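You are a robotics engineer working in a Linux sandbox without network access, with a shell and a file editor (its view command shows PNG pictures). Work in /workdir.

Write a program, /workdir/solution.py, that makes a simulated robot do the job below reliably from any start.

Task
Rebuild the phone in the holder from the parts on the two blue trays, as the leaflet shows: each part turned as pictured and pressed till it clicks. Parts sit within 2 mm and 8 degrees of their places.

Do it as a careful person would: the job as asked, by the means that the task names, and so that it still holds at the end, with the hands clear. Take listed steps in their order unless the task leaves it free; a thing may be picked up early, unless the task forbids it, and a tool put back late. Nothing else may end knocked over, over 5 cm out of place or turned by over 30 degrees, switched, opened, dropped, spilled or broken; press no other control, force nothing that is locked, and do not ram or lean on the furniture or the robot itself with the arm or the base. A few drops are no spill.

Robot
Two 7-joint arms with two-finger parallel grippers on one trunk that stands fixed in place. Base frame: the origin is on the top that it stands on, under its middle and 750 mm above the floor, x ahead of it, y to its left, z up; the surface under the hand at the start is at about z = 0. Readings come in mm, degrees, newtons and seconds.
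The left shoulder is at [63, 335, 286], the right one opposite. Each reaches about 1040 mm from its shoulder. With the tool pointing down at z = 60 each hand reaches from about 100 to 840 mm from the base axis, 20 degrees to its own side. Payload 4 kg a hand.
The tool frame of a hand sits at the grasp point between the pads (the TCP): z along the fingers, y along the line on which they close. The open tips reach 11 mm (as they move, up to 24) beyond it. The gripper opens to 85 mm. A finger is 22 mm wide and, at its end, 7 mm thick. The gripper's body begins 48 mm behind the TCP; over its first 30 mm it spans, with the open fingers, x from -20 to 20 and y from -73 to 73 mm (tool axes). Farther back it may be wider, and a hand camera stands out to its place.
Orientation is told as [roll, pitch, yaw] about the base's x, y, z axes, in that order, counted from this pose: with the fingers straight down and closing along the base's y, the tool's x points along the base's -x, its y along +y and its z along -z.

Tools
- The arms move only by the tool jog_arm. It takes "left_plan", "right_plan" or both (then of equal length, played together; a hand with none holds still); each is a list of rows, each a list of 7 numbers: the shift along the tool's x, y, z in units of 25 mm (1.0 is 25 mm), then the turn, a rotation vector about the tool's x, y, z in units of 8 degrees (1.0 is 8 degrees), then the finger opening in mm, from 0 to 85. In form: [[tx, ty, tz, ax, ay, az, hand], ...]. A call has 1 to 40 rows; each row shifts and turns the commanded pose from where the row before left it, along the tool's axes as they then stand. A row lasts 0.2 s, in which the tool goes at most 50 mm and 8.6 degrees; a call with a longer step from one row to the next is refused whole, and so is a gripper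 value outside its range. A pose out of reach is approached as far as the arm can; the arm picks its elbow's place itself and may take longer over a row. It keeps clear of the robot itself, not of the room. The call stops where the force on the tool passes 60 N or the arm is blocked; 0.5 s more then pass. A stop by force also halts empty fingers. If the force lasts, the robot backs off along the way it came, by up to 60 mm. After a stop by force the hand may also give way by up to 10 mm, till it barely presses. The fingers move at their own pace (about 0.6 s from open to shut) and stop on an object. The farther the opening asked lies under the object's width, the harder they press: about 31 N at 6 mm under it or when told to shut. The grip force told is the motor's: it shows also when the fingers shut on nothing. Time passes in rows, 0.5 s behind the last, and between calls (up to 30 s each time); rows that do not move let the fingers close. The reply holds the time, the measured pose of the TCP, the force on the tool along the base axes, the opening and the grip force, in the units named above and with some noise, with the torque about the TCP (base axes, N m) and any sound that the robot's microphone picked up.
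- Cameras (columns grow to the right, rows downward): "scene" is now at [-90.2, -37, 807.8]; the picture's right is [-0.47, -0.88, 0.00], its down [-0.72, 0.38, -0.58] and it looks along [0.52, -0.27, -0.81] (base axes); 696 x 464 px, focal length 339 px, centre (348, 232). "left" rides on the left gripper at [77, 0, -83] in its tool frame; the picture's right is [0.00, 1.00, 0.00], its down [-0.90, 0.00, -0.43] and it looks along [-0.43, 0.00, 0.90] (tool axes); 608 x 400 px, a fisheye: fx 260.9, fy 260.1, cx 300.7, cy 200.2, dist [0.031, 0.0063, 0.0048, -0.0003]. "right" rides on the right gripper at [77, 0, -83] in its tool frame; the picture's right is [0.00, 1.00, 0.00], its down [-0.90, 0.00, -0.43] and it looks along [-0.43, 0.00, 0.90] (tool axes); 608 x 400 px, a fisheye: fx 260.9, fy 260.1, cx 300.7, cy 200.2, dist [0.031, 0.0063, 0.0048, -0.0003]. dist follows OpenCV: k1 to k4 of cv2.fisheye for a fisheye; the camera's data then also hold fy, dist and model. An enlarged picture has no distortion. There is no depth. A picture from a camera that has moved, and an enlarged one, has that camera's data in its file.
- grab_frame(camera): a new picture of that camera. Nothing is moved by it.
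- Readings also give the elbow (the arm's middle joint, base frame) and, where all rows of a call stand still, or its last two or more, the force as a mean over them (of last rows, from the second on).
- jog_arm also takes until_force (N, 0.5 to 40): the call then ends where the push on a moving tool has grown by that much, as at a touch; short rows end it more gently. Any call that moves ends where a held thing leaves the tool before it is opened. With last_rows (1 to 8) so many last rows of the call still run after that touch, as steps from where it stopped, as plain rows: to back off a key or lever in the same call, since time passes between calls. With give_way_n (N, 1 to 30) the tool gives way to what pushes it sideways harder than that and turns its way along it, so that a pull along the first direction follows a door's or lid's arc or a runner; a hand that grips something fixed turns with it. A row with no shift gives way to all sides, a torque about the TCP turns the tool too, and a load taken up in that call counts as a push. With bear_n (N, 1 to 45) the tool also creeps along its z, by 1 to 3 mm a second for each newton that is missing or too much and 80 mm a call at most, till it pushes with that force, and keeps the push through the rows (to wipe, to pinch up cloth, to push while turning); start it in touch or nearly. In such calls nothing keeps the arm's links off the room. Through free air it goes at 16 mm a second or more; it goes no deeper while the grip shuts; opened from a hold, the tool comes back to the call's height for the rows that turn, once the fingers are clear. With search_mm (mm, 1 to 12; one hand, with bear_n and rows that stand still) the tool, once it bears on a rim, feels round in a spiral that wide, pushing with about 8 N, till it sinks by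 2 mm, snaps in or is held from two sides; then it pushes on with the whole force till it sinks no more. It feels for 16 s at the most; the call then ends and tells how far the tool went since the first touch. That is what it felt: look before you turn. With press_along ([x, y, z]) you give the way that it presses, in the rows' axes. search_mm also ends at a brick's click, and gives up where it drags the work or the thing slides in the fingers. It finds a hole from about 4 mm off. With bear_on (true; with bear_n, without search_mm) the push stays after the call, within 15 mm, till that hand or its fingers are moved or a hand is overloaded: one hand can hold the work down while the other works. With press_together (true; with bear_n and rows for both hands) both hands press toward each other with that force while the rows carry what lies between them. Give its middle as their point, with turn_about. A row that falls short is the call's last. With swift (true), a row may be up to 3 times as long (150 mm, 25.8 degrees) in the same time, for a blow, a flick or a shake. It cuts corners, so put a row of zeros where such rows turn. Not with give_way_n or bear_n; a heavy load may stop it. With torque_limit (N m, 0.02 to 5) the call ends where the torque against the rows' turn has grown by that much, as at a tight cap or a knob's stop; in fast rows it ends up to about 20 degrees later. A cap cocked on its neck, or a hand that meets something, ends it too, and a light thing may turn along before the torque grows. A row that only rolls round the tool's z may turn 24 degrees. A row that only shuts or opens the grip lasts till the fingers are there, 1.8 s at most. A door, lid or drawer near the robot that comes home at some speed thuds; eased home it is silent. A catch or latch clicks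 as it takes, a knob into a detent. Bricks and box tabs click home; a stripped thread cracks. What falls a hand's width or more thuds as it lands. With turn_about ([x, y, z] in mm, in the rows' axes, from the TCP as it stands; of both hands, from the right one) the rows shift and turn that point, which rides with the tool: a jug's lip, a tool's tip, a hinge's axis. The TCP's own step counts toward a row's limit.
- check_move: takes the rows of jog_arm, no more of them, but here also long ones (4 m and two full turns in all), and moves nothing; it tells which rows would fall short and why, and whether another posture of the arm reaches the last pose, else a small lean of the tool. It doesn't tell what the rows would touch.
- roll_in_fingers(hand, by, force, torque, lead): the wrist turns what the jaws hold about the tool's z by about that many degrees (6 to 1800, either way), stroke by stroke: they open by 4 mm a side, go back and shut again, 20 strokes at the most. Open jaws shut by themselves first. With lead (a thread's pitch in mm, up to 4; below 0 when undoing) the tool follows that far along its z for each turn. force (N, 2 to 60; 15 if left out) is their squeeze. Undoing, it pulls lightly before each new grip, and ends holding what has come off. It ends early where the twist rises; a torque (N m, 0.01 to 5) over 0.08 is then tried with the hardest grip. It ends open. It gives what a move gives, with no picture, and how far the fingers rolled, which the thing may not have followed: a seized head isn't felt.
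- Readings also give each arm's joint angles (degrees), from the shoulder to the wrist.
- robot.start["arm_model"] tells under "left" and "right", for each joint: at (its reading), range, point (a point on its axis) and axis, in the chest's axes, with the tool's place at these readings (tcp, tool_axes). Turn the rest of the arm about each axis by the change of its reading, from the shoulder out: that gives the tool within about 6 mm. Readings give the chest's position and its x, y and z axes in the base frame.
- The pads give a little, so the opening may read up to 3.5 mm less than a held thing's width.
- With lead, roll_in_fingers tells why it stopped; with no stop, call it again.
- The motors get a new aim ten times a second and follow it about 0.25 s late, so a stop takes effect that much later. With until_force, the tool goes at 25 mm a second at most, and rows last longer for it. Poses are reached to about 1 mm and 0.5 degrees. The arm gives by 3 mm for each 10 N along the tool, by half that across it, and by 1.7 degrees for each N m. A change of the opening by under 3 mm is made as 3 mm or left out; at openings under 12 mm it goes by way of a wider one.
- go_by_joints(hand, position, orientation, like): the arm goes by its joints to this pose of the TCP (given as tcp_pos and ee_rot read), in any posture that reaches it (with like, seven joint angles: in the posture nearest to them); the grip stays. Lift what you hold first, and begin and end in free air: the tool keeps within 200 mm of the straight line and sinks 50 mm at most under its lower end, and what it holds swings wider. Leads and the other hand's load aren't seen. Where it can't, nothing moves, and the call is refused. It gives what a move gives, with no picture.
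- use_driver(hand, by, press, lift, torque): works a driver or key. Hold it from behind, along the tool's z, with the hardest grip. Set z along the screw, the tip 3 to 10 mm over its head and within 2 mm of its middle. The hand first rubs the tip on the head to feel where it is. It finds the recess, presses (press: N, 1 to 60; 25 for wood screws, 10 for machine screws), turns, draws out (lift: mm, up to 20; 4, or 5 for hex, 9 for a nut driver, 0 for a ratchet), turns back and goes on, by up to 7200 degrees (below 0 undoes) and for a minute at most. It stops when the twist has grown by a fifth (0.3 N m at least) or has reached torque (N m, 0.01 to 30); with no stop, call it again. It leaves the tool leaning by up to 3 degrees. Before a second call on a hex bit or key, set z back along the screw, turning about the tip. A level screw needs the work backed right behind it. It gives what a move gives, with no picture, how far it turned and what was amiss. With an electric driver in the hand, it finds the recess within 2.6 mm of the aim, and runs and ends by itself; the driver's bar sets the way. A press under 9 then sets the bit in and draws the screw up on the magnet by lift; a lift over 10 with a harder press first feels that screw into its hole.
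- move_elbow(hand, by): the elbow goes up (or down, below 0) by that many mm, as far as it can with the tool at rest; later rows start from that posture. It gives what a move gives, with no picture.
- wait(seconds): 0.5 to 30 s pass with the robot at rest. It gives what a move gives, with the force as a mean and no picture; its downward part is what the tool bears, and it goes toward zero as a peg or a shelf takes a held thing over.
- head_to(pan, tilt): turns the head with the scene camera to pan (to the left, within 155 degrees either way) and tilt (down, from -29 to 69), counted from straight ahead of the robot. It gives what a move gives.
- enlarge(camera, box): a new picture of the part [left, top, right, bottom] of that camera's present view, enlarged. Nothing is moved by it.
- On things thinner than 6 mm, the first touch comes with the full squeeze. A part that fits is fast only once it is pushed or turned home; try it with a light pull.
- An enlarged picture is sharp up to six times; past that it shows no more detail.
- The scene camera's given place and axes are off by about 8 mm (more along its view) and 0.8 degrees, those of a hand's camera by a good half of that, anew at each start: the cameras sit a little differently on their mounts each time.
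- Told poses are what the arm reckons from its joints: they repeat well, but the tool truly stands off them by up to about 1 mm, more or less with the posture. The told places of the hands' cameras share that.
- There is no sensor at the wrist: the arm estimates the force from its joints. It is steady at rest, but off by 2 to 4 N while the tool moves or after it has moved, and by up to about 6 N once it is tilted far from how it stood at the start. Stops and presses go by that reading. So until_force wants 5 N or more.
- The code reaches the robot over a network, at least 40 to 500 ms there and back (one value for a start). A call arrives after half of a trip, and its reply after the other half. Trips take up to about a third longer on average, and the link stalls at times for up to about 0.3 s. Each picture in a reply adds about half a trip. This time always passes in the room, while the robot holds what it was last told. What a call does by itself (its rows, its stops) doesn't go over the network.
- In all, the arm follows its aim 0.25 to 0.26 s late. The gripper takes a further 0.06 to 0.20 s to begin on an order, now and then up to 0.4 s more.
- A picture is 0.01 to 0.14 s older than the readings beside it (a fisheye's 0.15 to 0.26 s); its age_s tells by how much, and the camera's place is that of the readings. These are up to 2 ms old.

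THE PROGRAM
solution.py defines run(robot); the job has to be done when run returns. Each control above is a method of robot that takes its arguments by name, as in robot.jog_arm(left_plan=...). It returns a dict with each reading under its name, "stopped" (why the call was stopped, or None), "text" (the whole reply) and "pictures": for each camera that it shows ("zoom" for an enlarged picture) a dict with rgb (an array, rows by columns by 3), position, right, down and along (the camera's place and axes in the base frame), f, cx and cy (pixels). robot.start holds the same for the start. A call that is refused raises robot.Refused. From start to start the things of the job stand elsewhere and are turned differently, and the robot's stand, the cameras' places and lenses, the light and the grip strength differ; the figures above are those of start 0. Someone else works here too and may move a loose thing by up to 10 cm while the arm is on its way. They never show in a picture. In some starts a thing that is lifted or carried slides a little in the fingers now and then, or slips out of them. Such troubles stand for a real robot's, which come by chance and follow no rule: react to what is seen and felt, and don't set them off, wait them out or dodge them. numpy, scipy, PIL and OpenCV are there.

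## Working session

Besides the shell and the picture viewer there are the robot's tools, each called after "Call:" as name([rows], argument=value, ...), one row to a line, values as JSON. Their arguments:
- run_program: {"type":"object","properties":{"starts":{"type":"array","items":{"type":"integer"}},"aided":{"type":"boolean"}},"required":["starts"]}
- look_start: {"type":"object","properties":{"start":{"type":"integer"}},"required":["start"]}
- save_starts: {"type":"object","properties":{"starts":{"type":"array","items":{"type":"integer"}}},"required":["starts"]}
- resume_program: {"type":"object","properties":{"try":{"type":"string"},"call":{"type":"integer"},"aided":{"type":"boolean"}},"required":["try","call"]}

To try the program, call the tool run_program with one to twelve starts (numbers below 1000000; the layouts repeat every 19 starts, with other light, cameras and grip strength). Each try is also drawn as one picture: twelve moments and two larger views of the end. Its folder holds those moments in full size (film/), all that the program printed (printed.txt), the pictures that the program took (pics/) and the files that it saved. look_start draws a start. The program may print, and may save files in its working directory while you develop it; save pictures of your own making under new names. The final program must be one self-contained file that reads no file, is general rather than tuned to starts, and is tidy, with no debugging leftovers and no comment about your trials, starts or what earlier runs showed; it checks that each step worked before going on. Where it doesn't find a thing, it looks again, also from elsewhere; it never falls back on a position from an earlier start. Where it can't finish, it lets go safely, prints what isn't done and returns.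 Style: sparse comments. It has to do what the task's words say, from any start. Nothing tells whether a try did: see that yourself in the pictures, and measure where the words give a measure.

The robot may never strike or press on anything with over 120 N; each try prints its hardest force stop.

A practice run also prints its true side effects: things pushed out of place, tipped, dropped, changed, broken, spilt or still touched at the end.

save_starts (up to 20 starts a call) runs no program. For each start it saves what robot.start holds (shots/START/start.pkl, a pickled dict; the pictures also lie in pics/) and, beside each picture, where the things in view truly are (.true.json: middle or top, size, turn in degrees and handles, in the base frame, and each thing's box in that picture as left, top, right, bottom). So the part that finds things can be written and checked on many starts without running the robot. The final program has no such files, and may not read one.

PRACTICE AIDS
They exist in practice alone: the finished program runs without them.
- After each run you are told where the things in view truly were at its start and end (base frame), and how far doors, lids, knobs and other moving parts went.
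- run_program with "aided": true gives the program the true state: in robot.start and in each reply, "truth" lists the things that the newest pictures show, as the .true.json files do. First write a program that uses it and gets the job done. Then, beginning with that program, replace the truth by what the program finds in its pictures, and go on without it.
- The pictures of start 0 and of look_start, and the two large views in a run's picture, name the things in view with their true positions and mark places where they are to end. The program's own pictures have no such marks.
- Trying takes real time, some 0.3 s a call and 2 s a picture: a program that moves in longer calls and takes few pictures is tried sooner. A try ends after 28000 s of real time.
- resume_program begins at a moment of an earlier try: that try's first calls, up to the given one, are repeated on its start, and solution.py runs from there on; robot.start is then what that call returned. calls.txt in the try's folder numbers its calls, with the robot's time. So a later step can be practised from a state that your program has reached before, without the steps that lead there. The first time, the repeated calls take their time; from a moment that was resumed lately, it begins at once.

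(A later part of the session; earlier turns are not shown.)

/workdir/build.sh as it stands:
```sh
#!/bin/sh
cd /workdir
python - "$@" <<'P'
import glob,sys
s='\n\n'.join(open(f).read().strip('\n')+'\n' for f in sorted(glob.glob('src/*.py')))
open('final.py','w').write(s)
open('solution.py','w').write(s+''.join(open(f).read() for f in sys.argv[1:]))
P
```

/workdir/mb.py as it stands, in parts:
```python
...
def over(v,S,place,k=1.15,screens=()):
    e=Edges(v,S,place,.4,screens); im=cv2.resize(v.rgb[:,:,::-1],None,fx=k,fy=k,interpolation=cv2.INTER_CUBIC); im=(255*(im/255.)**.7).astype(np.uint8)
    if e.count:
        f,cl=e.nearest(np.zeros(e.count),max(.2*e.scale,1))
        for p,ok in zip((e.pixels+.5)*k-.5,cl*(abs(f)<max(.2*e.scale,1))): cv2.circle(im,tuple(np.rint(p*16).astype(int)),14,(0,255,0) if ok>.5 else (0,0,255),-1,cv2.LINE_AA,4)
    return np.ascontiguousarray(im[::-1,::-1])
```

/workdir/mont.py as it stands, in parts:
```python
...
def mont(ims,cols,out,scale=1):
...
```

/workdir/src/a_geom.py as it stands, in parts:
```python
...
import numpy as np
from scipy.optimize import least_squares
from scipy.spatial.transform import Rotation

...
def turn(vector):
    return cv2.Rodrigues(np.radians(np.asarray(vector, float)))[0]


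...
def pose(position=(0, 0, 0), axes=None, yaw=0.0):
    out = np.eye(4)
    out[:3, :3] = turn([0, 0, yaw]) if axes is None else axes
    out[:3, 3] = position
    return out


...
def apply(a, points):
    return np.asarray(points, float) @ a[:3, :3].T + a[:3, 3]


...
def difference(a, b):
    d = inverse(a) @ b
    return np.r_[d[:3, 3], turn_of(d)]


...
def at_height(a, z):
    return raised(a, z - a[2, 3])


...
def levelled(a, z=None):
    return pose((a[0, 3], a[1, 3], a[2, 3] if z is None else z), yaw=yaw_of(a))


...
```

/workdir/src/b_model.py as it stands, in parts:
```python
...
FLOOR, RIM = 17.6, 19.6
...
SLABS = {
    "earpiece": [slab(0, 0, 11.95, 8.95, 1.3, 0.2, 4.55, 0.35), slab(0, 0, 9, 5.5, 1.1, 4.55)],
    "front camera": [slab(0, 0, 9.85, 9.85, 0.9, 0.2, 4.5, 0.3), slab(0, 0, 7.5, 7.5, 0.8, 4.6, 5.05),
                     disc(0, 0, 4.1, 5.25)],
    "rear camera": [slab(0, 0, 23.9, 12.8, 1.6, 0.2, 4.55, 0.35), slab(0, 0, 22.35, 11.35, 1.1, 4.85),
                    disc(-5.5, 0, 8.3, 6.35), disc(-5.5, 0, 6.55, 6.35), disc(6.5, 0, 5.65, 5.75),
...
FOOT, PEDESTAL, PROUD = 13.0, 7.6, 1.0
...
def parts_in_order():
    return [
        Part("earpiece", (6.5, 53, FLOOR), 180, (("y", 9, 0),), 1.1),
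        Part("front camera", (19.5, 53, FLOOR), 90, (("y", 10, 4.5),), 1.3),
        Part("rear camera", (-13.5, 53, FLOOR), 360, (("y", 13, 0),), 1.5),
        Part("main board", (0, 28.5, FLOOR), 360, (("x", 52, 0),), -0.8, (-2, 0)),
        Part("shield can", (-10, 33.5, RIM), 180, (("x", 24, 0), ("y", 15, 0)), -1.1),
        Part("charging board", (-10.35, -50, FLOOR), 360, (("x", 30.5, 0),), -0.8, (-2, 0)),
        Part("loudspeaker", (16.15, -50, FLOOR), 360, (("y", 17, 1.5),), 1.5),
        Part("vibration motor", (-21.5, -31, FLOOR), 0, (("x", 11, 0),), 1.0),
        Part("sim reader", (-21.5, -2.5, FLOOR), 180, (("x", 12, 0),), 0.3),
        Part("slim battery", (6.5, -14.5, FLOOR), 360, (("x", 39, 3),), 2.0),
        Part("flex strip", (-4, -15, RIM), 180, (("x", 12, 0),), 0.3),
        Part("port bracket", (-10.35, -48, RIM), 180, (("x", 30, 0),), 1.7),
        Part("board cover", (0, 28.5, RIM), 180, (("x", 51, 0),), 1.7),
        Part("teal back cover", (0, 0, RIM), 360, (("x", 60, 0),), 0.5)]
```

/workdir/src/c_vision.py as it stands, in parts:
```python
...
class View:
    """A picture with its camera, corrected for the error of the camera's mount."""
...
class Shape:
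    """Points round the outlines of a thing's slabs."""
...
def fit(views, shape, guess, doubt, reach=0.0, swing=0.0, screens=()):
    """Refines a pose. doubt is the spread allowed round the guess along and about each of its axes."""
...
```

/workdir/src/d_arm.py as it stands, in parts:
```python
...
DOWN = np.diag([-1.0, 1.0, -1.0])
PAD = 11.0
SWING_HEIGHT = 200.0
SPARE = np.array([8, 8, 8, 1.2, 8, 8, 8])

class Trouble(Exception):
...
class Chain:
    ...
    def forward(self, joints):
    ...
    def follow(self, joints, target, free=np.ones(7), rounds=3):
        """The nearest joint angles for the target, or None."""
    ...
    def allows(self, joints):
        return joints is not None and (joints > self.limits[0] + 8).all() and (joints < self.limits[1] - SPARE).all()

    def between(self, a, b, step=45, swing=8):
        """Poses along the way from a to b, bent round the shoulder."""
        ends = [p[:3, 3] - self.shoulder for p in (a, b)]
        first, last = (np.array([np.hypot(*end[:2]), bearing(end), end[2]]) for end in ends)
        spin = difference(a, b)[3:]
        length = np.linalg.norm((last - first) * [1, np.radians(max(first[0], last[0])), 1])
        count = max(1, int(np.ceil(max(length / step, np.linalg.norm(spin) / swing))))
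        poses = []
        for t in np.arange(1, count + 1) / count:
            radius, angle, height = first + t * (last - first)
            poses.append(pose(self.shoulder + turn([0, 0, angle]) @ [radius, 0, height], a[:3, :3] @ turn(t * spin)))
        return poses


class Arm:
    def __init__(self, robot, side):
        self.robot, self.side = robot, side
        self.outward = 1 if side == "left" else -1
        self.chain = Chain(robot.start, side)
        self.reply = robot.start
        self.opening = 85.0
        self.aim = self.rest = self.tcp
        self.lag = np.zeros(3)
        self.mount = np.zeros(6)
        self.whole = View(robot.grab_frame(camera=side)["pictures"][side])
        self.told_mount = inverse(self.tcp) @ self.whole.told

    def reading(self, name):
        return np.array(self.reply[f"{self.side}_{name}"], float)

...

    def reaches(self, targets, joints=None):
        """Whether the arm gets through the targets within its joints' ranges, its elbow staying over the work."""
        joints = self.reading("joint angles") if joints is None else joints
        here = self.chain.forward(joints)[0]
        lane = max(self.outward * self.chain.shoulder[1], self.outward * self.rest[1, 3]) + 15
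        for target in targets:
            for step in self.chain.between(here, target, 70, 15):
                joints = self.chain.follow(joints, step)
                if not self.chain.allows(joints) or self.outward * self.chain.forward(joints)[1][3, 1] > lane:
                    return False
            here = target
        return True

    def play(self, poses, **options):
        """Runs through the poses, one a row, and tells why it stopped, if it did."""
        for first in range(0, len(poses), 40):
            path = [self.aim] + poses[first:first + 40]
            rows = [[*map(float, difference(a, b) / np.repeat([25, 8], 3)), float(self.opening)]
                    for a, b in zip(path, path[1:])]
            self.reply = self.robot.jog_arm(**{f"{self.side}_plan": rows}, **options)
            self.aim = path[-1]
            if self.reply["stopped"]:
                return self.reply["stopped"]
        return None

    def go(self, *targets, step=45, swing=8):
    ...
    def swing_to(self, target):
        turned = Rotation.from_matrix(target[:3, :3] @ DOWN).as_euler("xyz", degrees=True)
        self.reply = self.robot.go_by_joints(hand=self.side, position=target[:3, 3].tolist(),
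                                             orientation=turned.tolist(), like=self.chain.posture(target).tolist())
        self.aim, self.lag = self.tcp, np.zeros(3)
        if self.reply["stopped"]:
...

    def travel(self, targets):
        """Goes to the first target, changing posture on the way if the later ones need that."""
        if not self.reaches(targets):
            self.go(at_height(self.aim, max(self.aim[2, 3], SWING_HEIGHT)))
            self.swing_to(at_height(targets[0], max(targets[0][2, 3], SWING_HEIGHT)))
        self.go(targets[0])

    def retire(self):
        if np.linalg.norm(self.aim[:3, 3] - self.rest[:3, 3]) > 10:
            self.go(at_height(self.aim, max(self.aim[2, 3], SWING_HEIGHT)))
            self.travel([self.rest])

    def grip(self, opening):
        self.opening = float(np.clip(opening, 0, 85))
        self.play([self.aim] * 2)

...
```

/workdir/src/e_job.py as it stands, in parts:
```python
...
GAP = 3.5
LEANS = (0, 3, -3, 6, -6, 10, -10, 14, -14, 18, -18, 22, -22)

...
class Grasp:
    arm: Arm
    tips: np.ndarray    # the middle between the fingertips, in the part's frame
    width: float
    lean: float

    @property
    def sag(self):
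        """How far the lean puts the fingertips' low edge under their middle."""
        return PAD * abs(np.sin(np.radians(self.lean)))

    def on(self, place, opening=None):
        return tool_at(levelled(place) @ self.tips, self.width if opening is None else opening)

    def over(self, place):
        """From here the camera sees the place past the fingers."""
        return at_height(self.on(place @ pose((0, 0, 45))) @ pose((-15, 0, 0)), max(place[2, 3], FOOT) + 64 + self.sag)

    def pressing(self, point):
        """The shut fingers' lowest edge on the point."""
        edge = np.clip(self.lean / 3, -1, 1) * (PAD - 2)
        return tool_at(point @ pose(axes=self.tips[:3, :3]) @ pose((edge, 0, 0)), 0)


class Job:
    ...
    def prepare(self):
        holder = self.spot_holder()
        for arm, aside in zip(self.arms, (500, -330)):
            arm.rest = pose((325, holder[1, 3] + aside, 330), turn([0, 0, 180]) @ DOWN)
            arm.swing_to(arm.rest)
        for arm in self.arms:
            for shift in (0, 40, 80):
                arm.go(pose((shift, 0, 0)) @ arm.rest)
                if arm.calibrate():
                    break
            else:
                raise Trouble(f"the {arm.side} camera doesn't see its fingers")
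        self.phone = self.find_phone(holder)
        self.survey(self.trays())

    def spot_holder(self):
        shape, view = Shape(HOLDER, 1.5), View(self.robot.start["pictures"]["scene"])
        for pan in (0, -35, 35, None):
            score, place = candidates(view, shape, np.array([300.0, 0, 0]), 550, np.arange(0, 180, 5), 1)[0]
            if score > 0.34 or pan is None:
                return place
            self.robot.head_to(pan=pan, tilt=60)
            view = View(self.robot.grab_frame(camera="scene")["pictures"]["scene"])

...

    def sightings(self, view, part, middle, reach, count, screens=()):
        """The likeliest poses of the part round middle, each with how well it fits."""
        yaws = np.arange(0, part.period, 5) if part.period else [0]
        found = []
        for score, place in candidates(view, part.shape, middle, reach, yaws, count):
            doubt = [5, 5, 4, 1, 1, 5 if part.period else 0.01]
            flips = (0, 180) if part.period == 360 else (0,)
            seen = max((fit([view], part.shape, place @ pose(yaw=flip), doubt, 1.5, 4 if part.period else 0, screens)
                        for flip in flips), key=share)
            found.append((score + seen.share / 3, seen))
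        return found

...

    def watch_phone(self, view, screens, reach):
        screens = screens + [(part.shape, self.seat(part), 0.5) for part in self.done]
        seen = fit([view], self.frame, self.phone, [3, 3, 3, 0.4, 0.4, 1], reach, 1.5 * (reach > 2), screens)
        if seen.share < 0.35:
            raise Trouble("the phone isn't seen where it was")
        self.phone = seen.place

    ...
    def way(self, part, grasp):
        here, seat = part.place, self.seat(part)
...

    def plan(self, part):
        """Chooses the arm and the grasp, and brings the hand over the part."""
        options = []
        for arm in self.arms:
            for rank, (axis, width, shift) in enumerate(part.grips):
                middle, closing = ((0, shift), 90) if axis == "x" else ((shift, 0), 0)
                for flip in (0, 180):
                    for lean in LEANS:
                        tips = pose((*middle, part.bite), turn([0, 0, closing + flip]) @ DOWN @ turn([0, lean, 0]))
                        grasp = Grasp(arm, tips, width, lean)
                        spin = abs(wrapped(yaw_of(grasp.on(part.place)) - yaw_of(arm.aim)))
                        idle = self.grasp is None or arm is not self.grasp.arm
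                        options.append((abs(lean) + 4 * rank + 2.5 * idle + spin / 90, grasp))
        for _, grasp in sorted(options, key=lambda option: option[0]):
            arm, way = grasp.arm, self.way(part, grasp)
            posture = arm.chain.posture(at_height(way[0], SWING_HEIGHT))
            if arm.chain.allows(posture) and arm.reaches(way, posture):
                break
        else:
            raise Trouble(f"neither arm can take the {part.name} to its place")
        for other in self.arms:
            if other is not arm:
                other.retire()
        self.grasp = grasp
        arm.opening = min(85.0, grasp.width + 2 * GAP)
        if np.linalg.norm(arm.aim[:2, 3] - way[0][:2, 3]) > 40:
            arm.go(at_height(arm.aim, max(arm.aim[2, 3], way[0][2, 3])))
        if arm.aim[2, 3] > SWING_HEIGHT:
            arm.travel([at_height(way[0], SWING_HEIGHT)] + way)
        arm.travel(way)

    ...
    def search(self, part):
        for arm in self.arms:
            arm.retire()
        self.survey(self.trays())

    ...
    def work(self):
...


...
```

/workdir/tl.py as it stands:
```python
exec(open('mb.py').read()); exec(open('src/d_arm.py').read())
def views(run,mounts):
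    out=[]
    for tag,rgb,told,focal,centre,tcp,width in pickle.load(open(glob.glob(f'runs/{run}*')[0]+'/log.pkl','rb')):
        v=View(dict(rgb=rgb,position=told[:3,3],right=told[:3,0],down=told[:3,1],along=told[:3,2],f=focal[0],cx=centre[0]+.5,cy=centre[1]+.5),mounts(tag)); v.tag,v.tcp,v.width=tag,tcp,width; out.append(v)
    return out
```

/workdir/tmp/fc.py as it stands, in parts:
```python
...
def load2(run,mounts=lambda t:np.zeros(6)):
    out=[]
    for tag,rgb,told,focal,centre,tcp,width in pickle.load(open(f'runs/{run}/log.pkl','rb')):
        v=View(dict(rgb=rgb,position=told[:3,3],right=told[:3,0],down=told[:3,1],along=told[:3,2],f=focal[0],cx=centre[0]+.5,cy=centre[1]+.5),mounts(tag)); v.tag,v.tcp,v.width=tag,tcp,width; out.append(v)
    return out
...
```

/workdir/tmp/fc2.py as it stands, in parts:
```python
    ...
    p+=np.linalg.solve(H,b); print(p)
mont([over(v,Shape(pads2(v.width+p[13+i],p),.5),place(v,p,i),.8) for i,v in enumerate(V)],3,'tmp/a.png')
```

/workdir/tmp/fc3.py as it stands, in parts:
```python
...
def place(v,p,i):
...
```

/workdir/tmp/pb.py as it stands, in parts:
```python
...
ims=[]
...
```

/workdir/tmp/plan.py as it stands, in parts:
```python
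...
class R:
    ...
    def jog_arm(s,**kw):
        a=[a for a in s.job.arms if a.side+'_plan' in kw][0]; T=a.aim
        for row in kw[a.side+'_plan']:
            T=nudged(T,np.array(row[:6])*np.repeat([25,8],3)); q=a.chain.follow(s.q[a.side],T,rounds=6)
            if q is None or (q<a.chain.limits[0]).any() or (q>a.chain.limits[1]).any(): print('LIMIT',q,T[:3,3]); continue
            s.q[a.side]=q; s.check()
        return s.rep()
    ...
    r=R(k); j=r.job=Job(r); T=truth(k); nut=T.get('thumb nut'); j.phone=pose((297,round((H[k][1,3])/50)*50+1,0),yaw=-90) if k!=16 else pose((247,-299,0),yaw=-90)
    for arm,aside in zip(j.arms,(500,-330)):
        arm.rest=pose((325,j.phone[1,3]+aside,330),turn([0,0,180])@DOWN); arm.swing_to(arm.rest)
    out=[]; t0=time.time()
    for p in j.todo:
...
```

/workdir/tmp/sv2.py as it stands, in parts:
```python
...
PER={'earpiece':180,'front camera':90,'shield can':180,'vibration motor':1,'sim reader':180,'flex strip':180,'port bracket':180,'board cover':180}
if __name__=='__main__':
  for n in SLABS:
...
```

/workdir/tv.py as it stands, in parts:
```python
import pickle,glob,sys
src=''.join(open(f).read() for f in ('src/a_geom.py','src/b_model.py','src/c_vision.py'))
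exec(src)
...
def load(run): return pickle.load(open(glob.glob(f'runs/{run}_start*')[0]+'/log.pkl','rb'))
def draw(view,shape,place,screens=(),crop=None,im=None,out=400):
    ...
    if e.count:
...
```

```bash
cd /workdir; python - <<'E'
s=open('src/d_arm.py').read()
a=s.index('    def reaches'); b=s.index('    def play')
s=s[:a]+'''    def reaches(self, targets, joints=None):
        """Whether the arm gets through the targets, clear of the other arm and with its elbow over the work."""
        here, joints = (self.aim, self.reading("joint angles")) if joints is None else (targets[0], joints)
        lane = max(self.outward * self.chain.shoulder[1], self.outward * self.rest[1, 3]) + 15
        for target in targets:
            if np.linalg.norm(difference(here, target)[3:]) > 135:
                return False
            for step in self.chain.between(here, target, 70, 15):
                joints = self.chain.follow(joints, step)
                if not self.chain.allows(joints):
                    return False
                skeleton = self.chain.skeleton(joints)
                if (self.outward * skeleton[:, 1]).max() > lane + 60 * (step[1, 3] * self.outward > lane - 30) \\
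                        or cdist(skeleton, self.neighbour).min() < ROOM:
                    return False
            here = target
        return True

'''+s[b:]
s=s.replace('''    def between(self''','''    def skeleton(self, joints):
        tool, points, _ = self.forward(joints)
        corners = [points[1] * [1, 1, 0], points[1], points[3], points[5], apply(tool, [0, 0, -60])]
        return np.vstack([np.linspace(a, b, 8) for a, b in zip(corners, corners[1:])] + [apply(tool, [50, 0, -90])])

    def staging(self, place):
        """A pose well above this one, where the arm is free to turn."""
        x, y, _ = place[:3, 3] - self.shoulder
        radius = np.hypot(x, y)
        xy = self.shoulder[:2] + np.array([x, y]) * np.clip(radius, 250, 640) / radius
        return pose((*xy, max(place[2, 3], 170)), place[:3, :3])

    def between(self''')
a=s.index('    def travel'); b=s.index('    def grip')
s=s[:a]+'''    def travel(self, targets):
        """Goes to the first target, changing posture on the way if the later ones need that."""
        high = [self.chain.staging(targets[0])] if self.aim[2, 3] > 150 else []
        if self.reaches(high + targets):
            return self.go(*high, targets[0])
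        self.go(self.chain.staging(self.aim))
        self.swing_to(self.chain.staging(targets[0]))
        self.go(targets[0])

    def retire(self):
        if np.linalg.norm(self.aim[:3, 3] - self.rest[:3, 3]) > 10:
            self.go(at_height(self.aim, max(self.aim[2, 3], 70)), self.chain.staging(self.aim))
            self.swing_to(self.rest)

'''+s[b:]
s=s.replace("SWING_HEIGHT = 200.0\n","ROOM = 125.0\n").replace("        self.lag = np.zeros(3)\n        self.mount","        self.neighbour = None\n        self.lag = np.zeros(3)\n        self.mount")
s=s.replace('''                if (self.outward * skeleton[:, 1]).max() > lane + 60 * (step[1, 3] * self.outward > lane - 30) \\
                        or cdist(skeleton, self.neighbour).min() < ROOM:''','''                if (self.outward * skeleton[:20, 1]).max() > lane or cdist(skeleton, self.neighbour).min() < ROOM:''')
open('src/d_arm.py','w').write(s)
s=open('src/a_geom.py').read()
s=s.replace("from scipy.optimize import least_squares\n","from scipy.spatial.distance import cdist\n")
open('src/a_geom.py','w').write(s)
s=open('src/e_job.py').read()
s=s.replace("return at_height(self.on(place @ pose((0, 0, 45))) @ pose((-15, 0, 0)), max(place[2, 3], FOOT) + 64 + self.sag)","return self.on(levelled(place, max(place[2, 3], FOOT) + 42 + self.sag))")
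s=s.replace("""            posture = arm.chain.posture(at_height(way[0], SWING_HEIGHT))
            if arm.chain.allows(posture) and arm.reaches(way, posture):""","""            start = arm.chain.staging(way[0])
            posture = arm.chain.posture(start)
            if arm.chain.allows(posture) and arm.reaches([start] + way, posture):""")
s=s.replace("""        if arm.aim[2, 3] > SWING_HEIGHT:
            arm.travel([at_height(way[0], SWING_HEIGHT)] + way)
""","").replace("2.5 * idle","4 * idle")
s=s.replace('''        for arm, aside in zip(self.arms, (500, -330)):
            arm.rest = pose((325, holder[1, 3] + aside, 330), turn([0, 0, 180]) @ DOWN)
            arm.swing_to(arm.rest)
''','''        self.spread(holder)
''').replace('''    def spot_holder''','''    def spread(self, holder):
        """Puts the hands to rest on both sides of the work, where their cameras overlook it."""
        for arm, other, aside in zip(self.arms, self.arms[::-1], (500, -330)):
            arm.rest = pose((325, holder[1, 3] + aside, 330), turn([0, 0, 180]) @ DOWN)
            other.neighbour = arm.chain.skeleton(arm.chain.posture(arm.rest))
            arm.swing_to(arm.rest)

    def spot_holder''')
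s=s.replace("LEANS = (0, 3, -3, 6, -6, 10, -10, 14, -14, 18, -18, 22, -22)","LEANS = (0, *(way * lean for lean in (2, 4, 6, 9, 12, 15, 18, 21, 25) for way in (1, -1)))")
open('src/e_job.py','w').write(s)
s=open('tmp/plan.py').read()
s=s.replace('''    for arm,aside in zip(j.arms,(500,-330)):
        arm.rest=pose((325,j.phone[1,3]+aside,330),turn([0,0,180])@DOWN); arm.swing_to(arm.rest)
''','''    j.spread(j.phone)
''').replace("print('LIMIT',q,T[:3,3]); continue","print('LIMIT',q,T[:3,3]); raise Trouble('limit')")
open('tmp/plan.py','w').write(s)
E
./build.sh dev.py; python tmp/plan.py
```

```text
0 [ 297. -349.] r0 r0 r0 r90/-6>r0 r90 l90* l0 l-90 l-90 r90/-6*>l0+ r90/-6*>l0+ l90 r90/-25*>r0 r90/-2 gap 150 mast 158 wall 175 t 5
1 [297. 101.] r180 r180 r180/4>r0 r-90 r-90 r-90 r0 r90* r90 r90 l90* r90* r90 l90** gap 63 mast 128 wall 100 t 3
2 [297.  51.] r0 r0 r0 r90 r90 r90 r0 r90 r90 r90 r90/-4>r0 r90 r90 r90/-6*>r0 gap 127 mast 175 wall 152 t 3
3 [ 297. -349.] r180 r180 r180 r90 r90 l90* l180 l-90* l-90 r90/-6*>l0+ r90/-6*>l0+ l90 r90/4*>r0 r90/-2* gap 139 mast 116 wall 175 t 4
4 [ 297. -349.] r180 r180 r180 r90/-6>r0 r90 l90* l180 l-90* l-90 r90/-6*>l0+ r90/-6*>l0+ l90 r90/-21*>r0 r90/-2 gap 133 mast 122 wall 175 t 5
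5 [297.  51.] r180 r180 r180 r90 r90 r90 r180 r90 r90 r90 r90 r90 r90 r90 gap 167 mast 119 wall 152 t 3
6 [297. -49.] l0 l0 r0* r90 r90 r90 r0 r-90* r-90 r-90* l90* l90 l90 r90/-4*>r0 gap 116 mast 118 wall 175 t 3
7 [297. -49.] l180 l180 l180 l-90* r90* r90 r180 r-90 r-90 r-90* l90* l90 l90 l90/12*>l0 gap 101 mast 127 wall 175 t 3
8 [297.  51.] l180 l180 l180 l-90* r90* r90 r180 r-90 r-90 r-90* l90* r90* r90 r90/-12*>r0 gap 118 mast 188 wall 152 t 3
9 [297. -49.] r0 r0 r0 r90 r90 r90 r0 r-90* r-90 r-90/2>r0 l90* l90 l90 l90/6*>l0 gap 113 mast 115 wall 175 t 3
10 [ 297. -349.] r180 r180/-12>r0 r180 r90 r90 l90* l180 l-90* l-90 r90/-6*>l0+ r90/-6*>l0+ l90 r90/-12*>r0 r90/-2 gap 100 mast 106 wall 175 t 5
11 [297. -49.] r0 r0 r0 r90 r90 r90 r0 r-90* r-90 r-90/2>r0 l90* l90 l90 l90/9>l0 gap 105 mast 146 wall 175 t 3
12 [297.   1.] r180 r180 r180 r90 r90 r90 r180 r-90 r90* r90 l90* l90/-2>l0 l90 r90* gap 95 mast 111 wall 175 t 3
13 [297. -49.] l0 l0 l0/-2>l0 l-90 r90* r90 r0 r-90* r-90 r90* l90/4*>l0 l90 l90 r90/-2*>r0 gap 110 mast 119 wall 175 t 3
14 [ 297. -349.] r180 r180 r180 r90/-2>r0 r90 l90* l180 l-90* l-90 r90/-6*>l0+ r90/-6*>l0+ l90 r90/-18*>r0 r90/-2 gap 139 mast 118 wall 175 t 4
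15 [ 297. -349.] r0 r0 r0 r90/-6>r0 r90 l90* l0 l-90 l-90 r90/-6*>l0+ r90/-6*>l0+ l90 r90/-25*>r0 r90/-2 gap 139 mast 161 wall 175 t 5
16 [ 247. -299.] r0>r2 l0* l0 r90/-6*>l0+ l90 l90 l0 l90 l90 r90/-15*>l0+ r90/-15*>l0+ l90 r90/-18*>l0+ r90/-12*>l0+ gap 102 mast 150 wall 162 t 5
17 [297. -49.] l0 l0 l0 l-90 l-90 l-90 l180 l90* r90* r90 l90* l90 l90 r90/-6*>r0 gap 128 mast 180 wall 175 t 3
18 [297. -99.] l0 l0 l0 l-90 l-90 l-90 l180 l90* l90/-2>l0 r90* r90/-6>r0 r90 r90/-4>r0 r90 gap 153 mast 125 wall 175 t 3
```

```bash
cd /workdir; python - <<'E'
s=open('src/d_arm.py').read()
a=s.index('    def retire'); b=s.index('    def grip')
s=s[:a]+'''    def retire(self, place):
        if np.linalg.norm(self.aim[:3, 3] - place[:3, 3]) > 10:
            if self.aim[2, 3] < 150:
                self.go(at_height(self.aim, max(self.aim[2, 3], 70)), self.chain.staging(self.aim))
            if self.reaches([place]):
                return self.go(place)
            self.swing_to(place)

'''+s[b:]
s=s.replace("self.aim = self.rest = self.tcp","self.aim = self.lookout = self.rest = self.tcp").replace("ROOM = 125.0","ROOM = 135.0")
s=s.replace("or cdist(skeleton, self.neighbour).min() < ROOM:","or cdist(skeleton, self.neighbour).min() < ROOM:")
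open('src/d_arm.py','w').write(s)
s=open('src/e_job.py').read()
s=s.replace('''            arm.rest = pose((325, holder[1, 3] + aside, 330), turn([0, 0, 180]) @ DOWN)
''','''            arm.lookout = pose((325, holder[1, 3] + aside, 330), turn([0, 0, 180]) @ DOWN)
            arm.rest = pose((170, 0, 70)) @ arm.lookout
''').replace("arm.swing_to(arm.rest)","arm.swing_to(arm.lookout)").replace("pose((shift, 0, 0)) @ arm.rest","pose((shift, 0, 0)) @ arm.lookout")
s=s.replace("other.retire()","other.retire(other.rest)").replace('''            arm.retire()
        self.survey''','''            arm.retire(arm.lookout)
        self.survey''').replace("        arm.retire()\n","        arm.retire(arm.rest)\n")
s=s.replace('''        options = []
        for arm in self.arms:''','''        options = [(-1, self.grasp)] if self.grasp and self.grasp.part is part else []
        for arm in self.arms:''').replace("Grasp(arm, tips, width, lean)","Grasp(arm, part, tips, width, lean)").replace("    arm: Arm\n","    arm: Arm\n    part: Part\n")
open('src/e_job.py','w').write(s)
s=open('src/b_model.py').read()
s=s.replace('''(("x", 51, 0),), 1.7)''','''(("x", 51, 0), ("y", 31, 0)), 1.7)''').replace('''(-4, -15, RIM), 180, (("x", 12, 0),)''','''(-4, -15, RIM), 180, (("x", 12, 0), ("y", 67.5, 0))''')
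open('src/b_model.py','w').write(s)
E
./build.sh dev.py; python tmp/plan.py
```

```text
0 [ 297. -349.] r0 r0 r0 r90/-6 r90 l90/-2* l0/9 l-90 l-90 r90/-6* r90/-6 l90/-2 r0/-12 r-90/2*>l0+ gap 125 mast 154 wall 175 t 7
1 [297. 101.] r180 r180 r180/4 r-90 r-90 r-90 r0 r90* r90/-2 r90 l90 r90 r90 l90/-9 gap 122 mast 140 wall 100 t 4
2 [297.  51.] r0 r0 r0 r90 r90/-2 r90 r0 r90 r90/-12 r90 l90* r90 r90 l90 gap 109 mast 161 wall 152 t 4
3 [ 297. -349.] r180 r180 r180 r90 r90 l90/-2 l180/-9 l-90* l-90 r90/-6* r90/-6 l90/-2 r90/4 r90/-2 gap 141 mast 101 wall 175 t 5
4 [ 297. -349.] r180 r180 r180 r90/-6 r90 l90/-2 l180/-9 l-90* l-90 r90/-6* r90/-6 l90/-2 r0/-9 r-90/2>l0+ gap 133 mast 106 wall 175 t 5
5 [297.  51.] r180 r180 r180 r90 r90 r90 r180 r90 r90/-4 r90 r90 r90 r90 r90 gap 152 mast 118 wall 152 t 3
6 [297. -49.] l0 l0 r0 r90 r90 r90 r0 r-90* r-90 r-90* l90* l90 l90 l90 gap 150 mast 118 wall 172 t 3
7 [297. -49.] l180 l180 l180 l-90* l-90/4 l-90 l0 r90 r90 r90 l90 l90 l90 r90/-9 gap 118 mast 16 wall 172 t 4
8 [297.  51.] l180 l180 l180 l-90* r90* r90 r180 r-90 r90/-2* r90 l90 l90/-4 l90 l90/-2 gap 138 mast 156 wall 157 t 3
9 [297. -49.] r0 r0 r0 r90 r90 r90 r0 r-90* r-90 r-90/2 l90/-9* l90 l90 r90/-15 gap 139 mast 115 wall 162 t 4
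10 [ 297. -349.] r180 r180/-12 r180 r90 r90 l90/-2 l180/-9 l90 l90 r90/-6 r90/-6 l90/-4 r0/-6 r90/-2 gap 103 mast 103 wall 175 t 6
11 [297. -49.] r0 r0 r0 r90 r90 r90 r0 r-90* r-90 r-90/2 l90/-9* l90 l90 l90/-4 gap 147 mast 165 wall 175 t 3
12 [297.   1.] r180 r180 r180 r90 r90 r90 r180 r-90 r90/-2* r90 l90 l90/-2 l90 l90 gap 109 mast 118 wall 175 t 3
13 [297. -49.] l0 l0 l0/-2 l-90 r90* r90 r0 r-90* r-90 r90* l90/-4 l90 l90 r90/-2 gap 122 mast 119 wall 172 t 4
14 [ 297. -349.] r180 r180 r180 r90/-2 r90 l90/-2 l180/-9 l-90* l-90 r90/-6* r90/-6 l90/-2 r0/-6 r-90/2*>l0+ gap 141 mast 102 wall 175 t 6
15 [ 297. -349.] r0 r0 r0 r90/-6 r90 l90/-2* l0/9 l-90 l-90 r90/-6* r90/-6 l90/-2 r0/-9 r-90/2*>l0+ gap 125 mast 155 wall 175 t 5
16 [ 247. -299.] r0>r2 l0 l0 r90/-6 l90 l90/-4>l-6 l0/9>l-9+ l90 l90 r90/-15 r90/-15 l90/-4>l-6 r90/-18 r90/-12 gap 104 mast 139 wall 168 t 9
17 [297. -49.] l0 l0 l0 l-90 l-90 l-90 l180 l90* r90 r90 l90/-2 l90 l90 l90 gap 134 mast 125 wall 172 t 3
18 [297. -99.] l0 l0 l0 l-90 l-90 l-90 l180 l90* l90/-2 l90 l90 l90 l90 r90 gap 156 mast 125 wall 170 t 3
```

```bash
cd /workdir; python - <<'E'
s=open('src/d_arm.py').read()
s=s.replace("ROOM = 135.0","ROOM = 118.0\nMAST = np.linspace([-20, 0, 0], [-50, 0, 800], 16)").replace("apply(tool, [50, 0, -90])","apply(tool, [55, 0, -90])")
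open('src/d_arm.py','w').write(s)
s=open('src/e_job.py').read()
s=s.replace("other.neighbour = arm.chain.skeleton(arm.chain.posture(arm.rest))","other.neighbour = np.vstack([arm.chain.skeleton(arm.chain.posture(arm.rest)), MAST])")
open('src/e_job.py','w').write(s)
E
./build.sh dev.py; python tmp/plan.py
```

```text
0 [ 297. -349.] r0 r0 r0 r90/-6 r90 l90* l0/2 l-90 l-90 r90/-6* r90/-6 l90 r0/-12 r-90/2*>l0+ gap 116 mast 150 wall 175 t 6
1 [297. 101.] r180 r180 r180/4 r-90 r-90 r-90 r0 r90* r90 r90 l90 r90 r90 l90 gap 123 mast 140 wall 100 t 4
2 [297.  51.] r0 r0 r0 r90 r90 r90 r0 r-90* r90/-9* r90 l90 r90 r90 l90 gap 109 mast 127 wall 152 t 4
3 [ 297. -349.] r180 r180 r180 r90 r90 l90 l180/-2 l-90* l-90 r90/-6* r90/-6 l90 r90/4 r90/-2 gap 133 mast 103 wall 175 t 5
4 [ 297. -349.] r180 r180 r180 r90/-6 r90 l90 l180/-2 l-90* l-90 r90/-6* r90/-6 l90 r0/-9 r-90/2>l0+ gap 133 mast 108 wall 175 t 5
5 [297.  51.] r180 r180 r180 r90 r90 r90 r180 r-90 r-90 r-90* r-90 r-90 r-90 r-90 gap 114 mast 108 wall 152 t 3
6 [297. -49.] l0 l0 r0 r90 r90 r90 r0 r-90* r-90 r-90* l90* l90 l90 l90 gap 150 mast 118 wall 172 t 3
7 [297. -49.] l180 l180 l180 l-90* l-90/4 l-90 l0 r90 r90 r90 l90* l90 l90 l90 gap 118 mast 102 wall 172 t 3
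8 [297.  51.] l180 l180 l180 l-90* r90* r90 r180 r-90 r-90 r-90* l90* l90/-4 l90 l90 gap 119 mast 173 wall 157 t 3
9 [297. -49.] r0 r0 r0 r90 r90 r90 r0 r-90* r-90 r-90/2 l90/-6* l90 l90 r90/-15 gap 125 mast 115 wall 162 t 4
10 [ 297. -349.] r180 r180/-12 r180 r90 r90 l90 l180/-2 l-90* l-90 r90/-6* r90/-6 l90 r0/-6 r90/-2 gap 100 mast 91 wall 175 t 6
11 [297. -49.] r0 r0 r0 r90 r90 r90 r0 r-90* r-90 r-90/2 l90/-4* l90 l90 l90/-2 gap 124 mast 164 wall 175 t 3
12 [297.   1.] r180 r180 r180 r90 r90 r90 r180 r-90 r90* r90 l90 l90/-2 l90 l90 gap 107 mast 111 wall 175 t 4
13 [297. -49.] l0 l0 l0/-2 l-90 r90* r90 r0 r-90* r-90 r90* l90/-2 l90 l90 r90/-2 gap 111 mast 119 wall 172 t 4
14 [ 297. -349.] r180 r180 r180 r90/-2 r90 l90 l180/-2 l-90* l-90 r90/-6* r90/-6 l90 r0/-6 r-90/2*>l0+ gap 132 mast 104 wall 175 t 4
15 [ 297. -349.] r0 r0 r0 r90/-6 r90 l90* l0/2 l-90 l-90 r90/-6* r90/-6 l90 r0/-9 r-90/2*>l0+ gap 116 mast 152 wall 175 t 5
16 [ 247. -299.] r0>r2 l0 l0 r90/-6 l90 l90>l-2 l0/6 l-90* l-90 r90/-15* r90/-15 l90 r90/-18 r90/-12 gap 97 mast 123 wall 168 t 6
17 [297. -49.] l0 l0 l0 l-90 l-90 l-90 l180 l90* r90 r90 l90 l90 l90 l90 gap 125 mast 127 wall 172 t 3
18 [297. -99.] l0 l0 l0 l-90 l-90 l-90 l180 l90* l90/-2 l90 l90 l90 l90 r90 gap 156 mast 125 wall 170 t 3
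```

Call:
run_program(starts=[11])

```text
start 11: the program crashed; ended at 45 s after 15 calls; force stops 0; side effects: none; picture: runs/018_start11/film.png
truly, at the start (base frame, mm): rear camera middle [345.0, 220.0, 16.0], turned -84.0 degrees; earpiece middle [352.0, 158.0, 15.0], turned -84.0 degrees; front camera middle [358.0, 98.0, 16.0], turned -84.0 degrees; main board middle [287.0, -196.0, 15.0], turned -93.0 degrees; shield can middle [289.0, 214.0, 14.0], turned -84.0 degrees; charging board middle [294.0, 152.0, 16.0], turned -84.0 degrees; loudspeaker middle [302.0, 92.0, 16.0], turned -84.0 degrees; sim reader middle [234.0, 208.0, 15.0], turned -84.0 degrees; vibration motor middle [240.0, 146.0, 15.0], turned -84.0 degrees; slim battery middle [289.0, -273.0, 16.0], turned -93.0 degrees; flex strip middle [199.0, -268.0, 15.0], turned -93.0 degrees; board cover middle [203.0, -191.0, 15.0], turned -93.0 degrees; port bracket middle [247.0, 86.0, 15.0], turned -84.0 degrees; teal back cover middle [241.0, -352.0, 16.0], turned -93.0 degrees; phone leaflet middle [548.0, -155.0, 133.0], turned -85.0 degrees; thumb nut middle [386.0, 296.0, 14.0], turned -90.0 degrees
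truly, at the end (base frame, mm): rear camera middle [345.0, 220.0, 16.0], turned -84.0 degrees; earpiece middle [352.0, 158.0, 15.0], turned -84.0 degrees; front camera middle [358.0, 98.0, 16.0], turned -84.0 degrees; main board middle [287.0, -196.0, 15.0], turned -93.0 degrees; shield can middle [289.0, 214.0, 14.0], turned -84.0 degrees; charging board middle [294.0, 152.0, 16.0], turned -84.0 degrees; loudspeaker middle [302.0, 92.0, 16.0], turned -84.0 degrees; sim reader middle [234.0, 208.0, 15.0], turned -84.0 degrees; vibration motor middle [240.0, 146.0, 15.0], turned -84.0 degrees; slim battery middle [289.0, -273.0, 16.0], turned -93.0 degrees; flex strip middle [199.0, -268.0, 15.0], turned -93.0 degrees; board cover middle [203.0, -191.0, 15.0], turned -93.0 degrees; port bracket middle [247.0, 86.0, 15.0], turned -84.0 degrees; teal back cover middle [241.0, -352.0, 16.0], turned -93.0 degrees; blue pressure plate middle [308.0, 460.0, 14.0], turned -88.0 degrees; yellow buffer middle [329.0, 350.0, 12.0], turned -90.0 degrees
] z 0.14 share 0.47 n 2707
   v2 find_phone d [-0.11  0.8  -1.03  0.07 -0.45  0.23] z -1.03 share 0.68 n 2716
mounts [array([-2.16, -4.68,  0.34, -0.04,  0.23, -0.12]), array([ 3.04, -1.78, -4.7 ,  0.62, -0.04,  0.19])] phone [298.8  -49.89  -1.03] -89.77129457706921
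{'earpiece': ([353.0, 158.0, 12.0], 95), 'front camera': ([360.0, 97.0, 10.0], -84), 'rear camera': ([345.0, 212.0, -0.0], 96), 'main board': ([287.0, -194.0, 10.0], -93), 'shield can': ([290.0, 211.0, 8.0], 96), 'charging board': ([297.0, 150.0, 9.0], -84), 'loudspeaker': ([304.0, 92.0, 12.0], -84), 'vibration motor': ([243.0, 147.0, 13.0], -84), 'sim reader': ([237.0, 211.0, 17.0], -84), 'slim battery': ([290.0, -271.0, 9.0], -92), 'flex strip': ([201.0, -269.0, 14.0], -93), 'port bracket': ([248.0, 86.0, 11.0], -84), 'board cover': ([203.0, -190.0, 10.0], -93), 'teal back cover': ([245.0, -354.0, 15.0], 87)}
== earpiece
earpiece: neither arm can take the earpiece to its place; trying again






























times None
Traceback (most recent call last):
  File "solution.py", line 953, in install
    if part.place is None or not self.locate(part):
                                 ~~~~~~~~~~~^^^^^^
  File "solution.py", line 816, in locate
    self.plan(part)
    ~~~~~~~~~^^^^^^
  File "solution.py", line 1048, in plan
    _plan(self, part); g = self.grasp
    ~~~~~^^^^^^^^^^^^
  File "solution.py", line 860, in plan
    raise Trouble(f"neither arm can take the {part.name} to its place")
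<run_path>.Trouble: neither arm can take the earpiece to its place

During handling of the above exception, another exception occurred:

Traceback (most recent call last):
  File "solution.py", line 1059, in run
    try: _run(robot)
         ~~~~^^^^^^^
  File "solution.py", line 1009, in run
    job.work()
    ~~~~~~~~^^
  File "solution.py", line 986, in work
    self.install(self.todo[0])
    ~~~~~~~~~~~~^^^^^^^^^^^^^^
  File "solution.py", line 1055, in install
    print('==', part.name); _install(self, part)
                            ~~~~~~~~^^^^^^^^^^^^
  File "solution.py", line 967, in install
    self.let_go()
    ~~~~~~~~~~~^^
  File "solution.py", line 977, in let_go
    arm = self.grasp.arm
          ^^^^^^^^^^^^^^
AttributeError: 'NoneType' object has no attribute 'arm'
```

```bash
cd /workdir; cat > lg.py <<'E'
exec(open('mb.py').read()); exec(open('src/d_arm.py').read())
def logs(run):
    L=pickle.load(open(glob.glob(f'runs/{run}*')[0]+'/log.pkl','rb')); V=[]
    for d in L['views']:
        t=d['told']; v=View(dict(rgb=cv2.imdecode(d['jpg'],1),position=t[:3,3],right=t[:3,0],down=t[:3,1],along=t[:3,2],f=d['focal'][0],cx=d['centre'][0]+.5,cy=d['centre'][1]+.5),d['mount'])
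        v.tag,v.tcp,v.width,v.side,v.mount=d['tag'],d['tcp'],d['width'],d['side'],d['mount']; V.append(v)
    for f in L['fits']: f['scr']=[(Shape(a,30),b,c) for a,b,c in f['screens']]
    return V,L['fits']
def label(im,t): cv2.putText(im,t,(4,14),0,.45,(0,255,255),1,cv2.LINE_AA); return im
if __name__=='__main__' and len(sys.argv)>2 and sys.argv[0]=='lg.py':
    V,F=logs(sys.argv[1]); c=int(sys.argv[2]); s=1500//c; ims=[]
    for a in sys.argv[3:]:
        i=int(a.rstrip('pf')); v=V[i]; fs=[f for f in F if f['view']==i and (f['who']=='watch_phone')==a.endswith('f')]
        if fs and not a.endswith('p'):
            f=fs[-1] if fs[-1]['who']!='sightings' else max(fs,key=lambda f:f['share'])
            im=over(v,Shape(f['slabs'],.8),f['place'],s/608,f['scr']) if a.endswith('f') else draw(v,Shape(f['slabs'],.5),f['place'],f['scr'],out=s)
        else: im=np.ascontiguousarray((255*(cv2.resize(v.rgb[::-1,::-1,::-1],(s,s),interpolation=cv2.INTER_AREA)/255.)**.7).astype(np.uint8))
        ims.append(label(im,f'{i} {v.tag}'))
    mont(ims,c,'tmp/a.png')
E
cat > tmp/t1.py <<'E'
exec(open('lg.py').read())
V,F=logs('018'); ims=[]
for n,i,p,y in (('rear camera',3,(345.4,220.5),-84),('teal back cover',4,(243,-352),-93),('shield can',3,(290,214),-84),('charging board',3,(296,152),-84)):
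    S=Shape(SLABS[n],.5)
    for fl in (0,180):
        s=fit([V[i]],S,pose((*p,13),yaw=y+fl),[5,5,1,.3,.3,5],3,4); print(n,fl,s.share,s.place[:3,3]); ims.append(draw(V[i],S,s.place,out=370))
mont(ims,4,'tmp/a.png')
E
python tmp/t1.py
```

```text
rear camera 0 0.561230819253751 [346.86 218.94  12.66]
rear camera 180 0.586994415448615 [346.84 220.11  12.67]
teal back cover 0 0.8818396807112397 [ 241.96 -351.26   10.51]
teal back cover 180 0.6487425067481005 [ 244.05 -351.51   12.33]
shield can 0 0.5105576818316686 [290.95 213.68  12.11]
shield can 180 0.5105576768896604 [290.95 213.68  12.11]
charging board 0 0.6376715716580216 [297.7  151.77  11.81]
charging board 180 0.569141947003669 [297.83 151.95  12.11]
```

View /workdir/tmp/a.png

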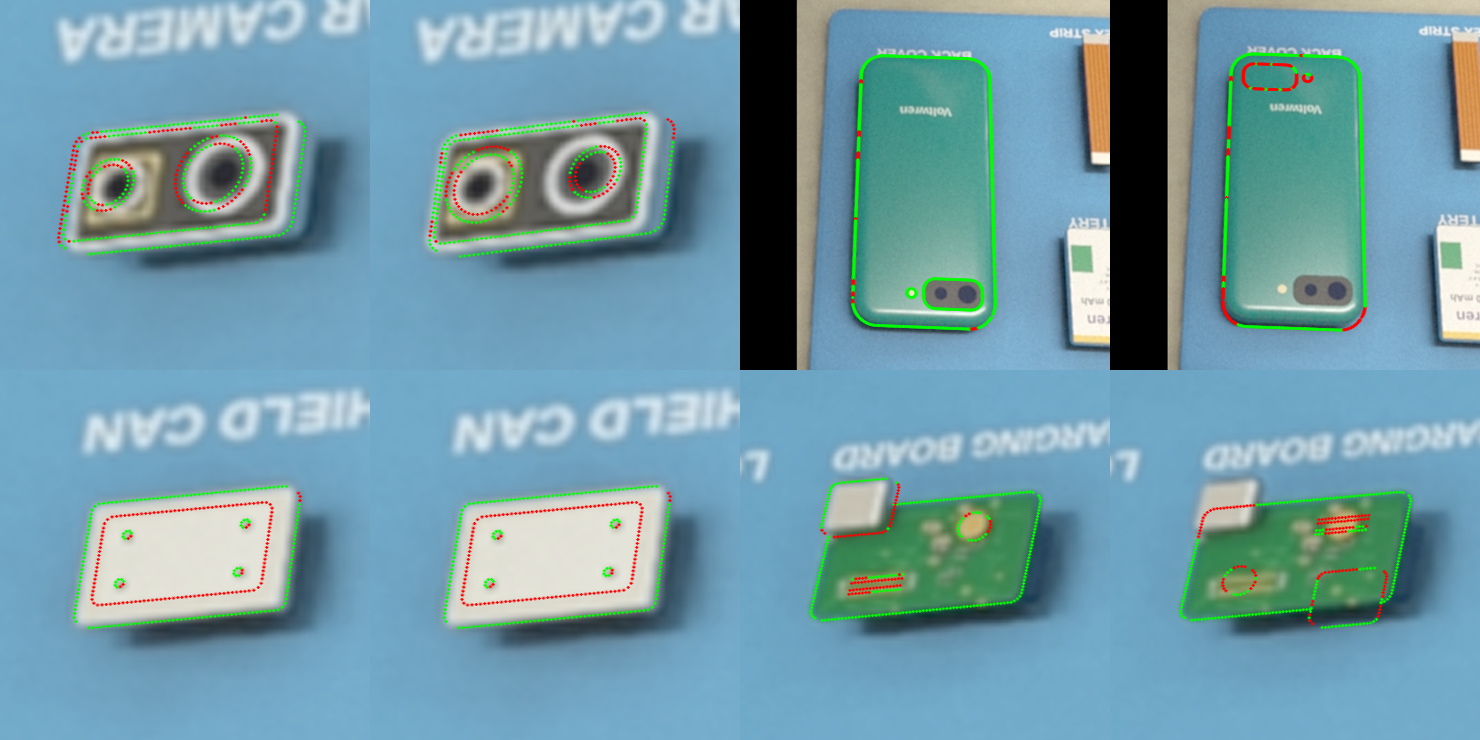

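```bash
cd /workdir; cat tmp/pb.py | head -40; cat > tmp/t2.py <<'E'
exec(open('tl.py').read())
M={'right':np.array([1.92,-2.65,-4.65,.12,-.12,.29])}
V=views('014',lambda t:M['right']); print([v.tag for v in V]); ims=[]
for n,p,y in (('rear camera',(345.4,220.5),-84),('main board',(287.6,-195),-93),('shield can',(289.9,214.9),-84),('charging board',(296.1,153.1),-84)):
    S=Shape(SLABS[n],.5); v=[v for v in V if v.tag.startswith(n)][0]
    s=fit([v],S,pose((*p,13),yaw=y),[5,5,1,.3,.3,5],2,3); print(n,s.share,s.place[:3,3]); ims.append(draw(v,S,s.place,out=700))
mont(ims,2,'tmp/a.png')
E
python tmp/t2.py
```

```text
exec(open('mb.py').read())
m=np.array([[1.92,-2.65,-4.65,.12,-.12,.29],[-2.82,-5.22,0.01,-.09,.28,-.04]])
PARTS={'rear camera':[345,220],'earpiece':[352,158],'front camera':[358,98],'shield can':[289,214],'charging board':[294,152],'loudspeaker':[302,92],'sim reader':[234,208],'vibration motor':[240,146],'port bracket':[247,86],'main board':[287,-196],'slim battery':[289,-273],'flex strip':[199,-268],'board cover':[203,-191],'teal back cover':[241,-352]}
L=load('006')[:20]+load('006')[31:34]+load('009')
ims=[]
for k,(n,X) in enumerate(PARTS.items()):
    if not any(a in n for a in sys.argv[1:]): continue
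    S=Shape(SLABS[n]); g=pose((*X,13.2),yaw=-84 if k<9 else -93)
    ls=[l for l in L if l[0]==n]; hands=[0 if l[1]=='right' else 1 for l in ls]
    views=[View(l[2],m[h]) for l,h in zip(ls,hands)]
    g=fit(views[:1] if k<13 else views[-1:],S,g,[3,3,.01,.01,.01,3],reach=3,swing=2).place
    sh=[]
    for v in views:
        s=fit([v],S,g,[3,3,.01,.01,.01,.01],reach=3); sh.append(g[:3,3]-s.place[:3,3])
    sh=np.array(sh); print(n,sh.ravel())
    sl=np.array(SLABS[n]); free=np.ones(sl.shape,bool); free[0,[0,1,5]]=0
    sl,g,_,sh=bundle(views,hands,sl,g,m,shifts=sh,free=free,shift_sd=.5,mount_sd=(.001,.001),windows=(.5,.4,.3,.3,.2,.2),pose_sd=(1,1,1,.01,.01,1),slab_sd=(.5,.5,.7,.7,.5,.7,.7,.3))
    print(g[:3,3],sh.ravel())
    ims+=[draw(v,Shape(sl,.6),g,out=460) for v in views][-3:]
mont(ims,3,'tmp/a.png')
['earpiece hover', 'earpiece shut', 'front camera hover', 'front camera shut', 'rear camera hover', 'rear camera shut', 'shield can hover', 'shield can shut', 'charging board hover', 'charging board shut', 'loudspeaker hover', 'loudspeaker shut', 'sim reader hover', 'sim reader shut', 'vibration motor hover', 'vibration motor shut', 'port bracket hover', 'port bracket shut', 'main board hover', 'main board shut', 'slim battery hover', 'slim battery shut', 'flex strip hover', 'flex strip shut', 'board cover hover', 'board cover shut', 'teal back cover hover', 'teal back cover shut']
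rear camera 0.8089928818614543 [345.14 221.47  14.68]
main board 0.4094445498441298 [ 285.95 -194.55   13.14]
shield can 0.914840570709873 [289.66 215.35  14.51]
charging board 0.8631562082661105 [296.45 153.48  13.65]
```

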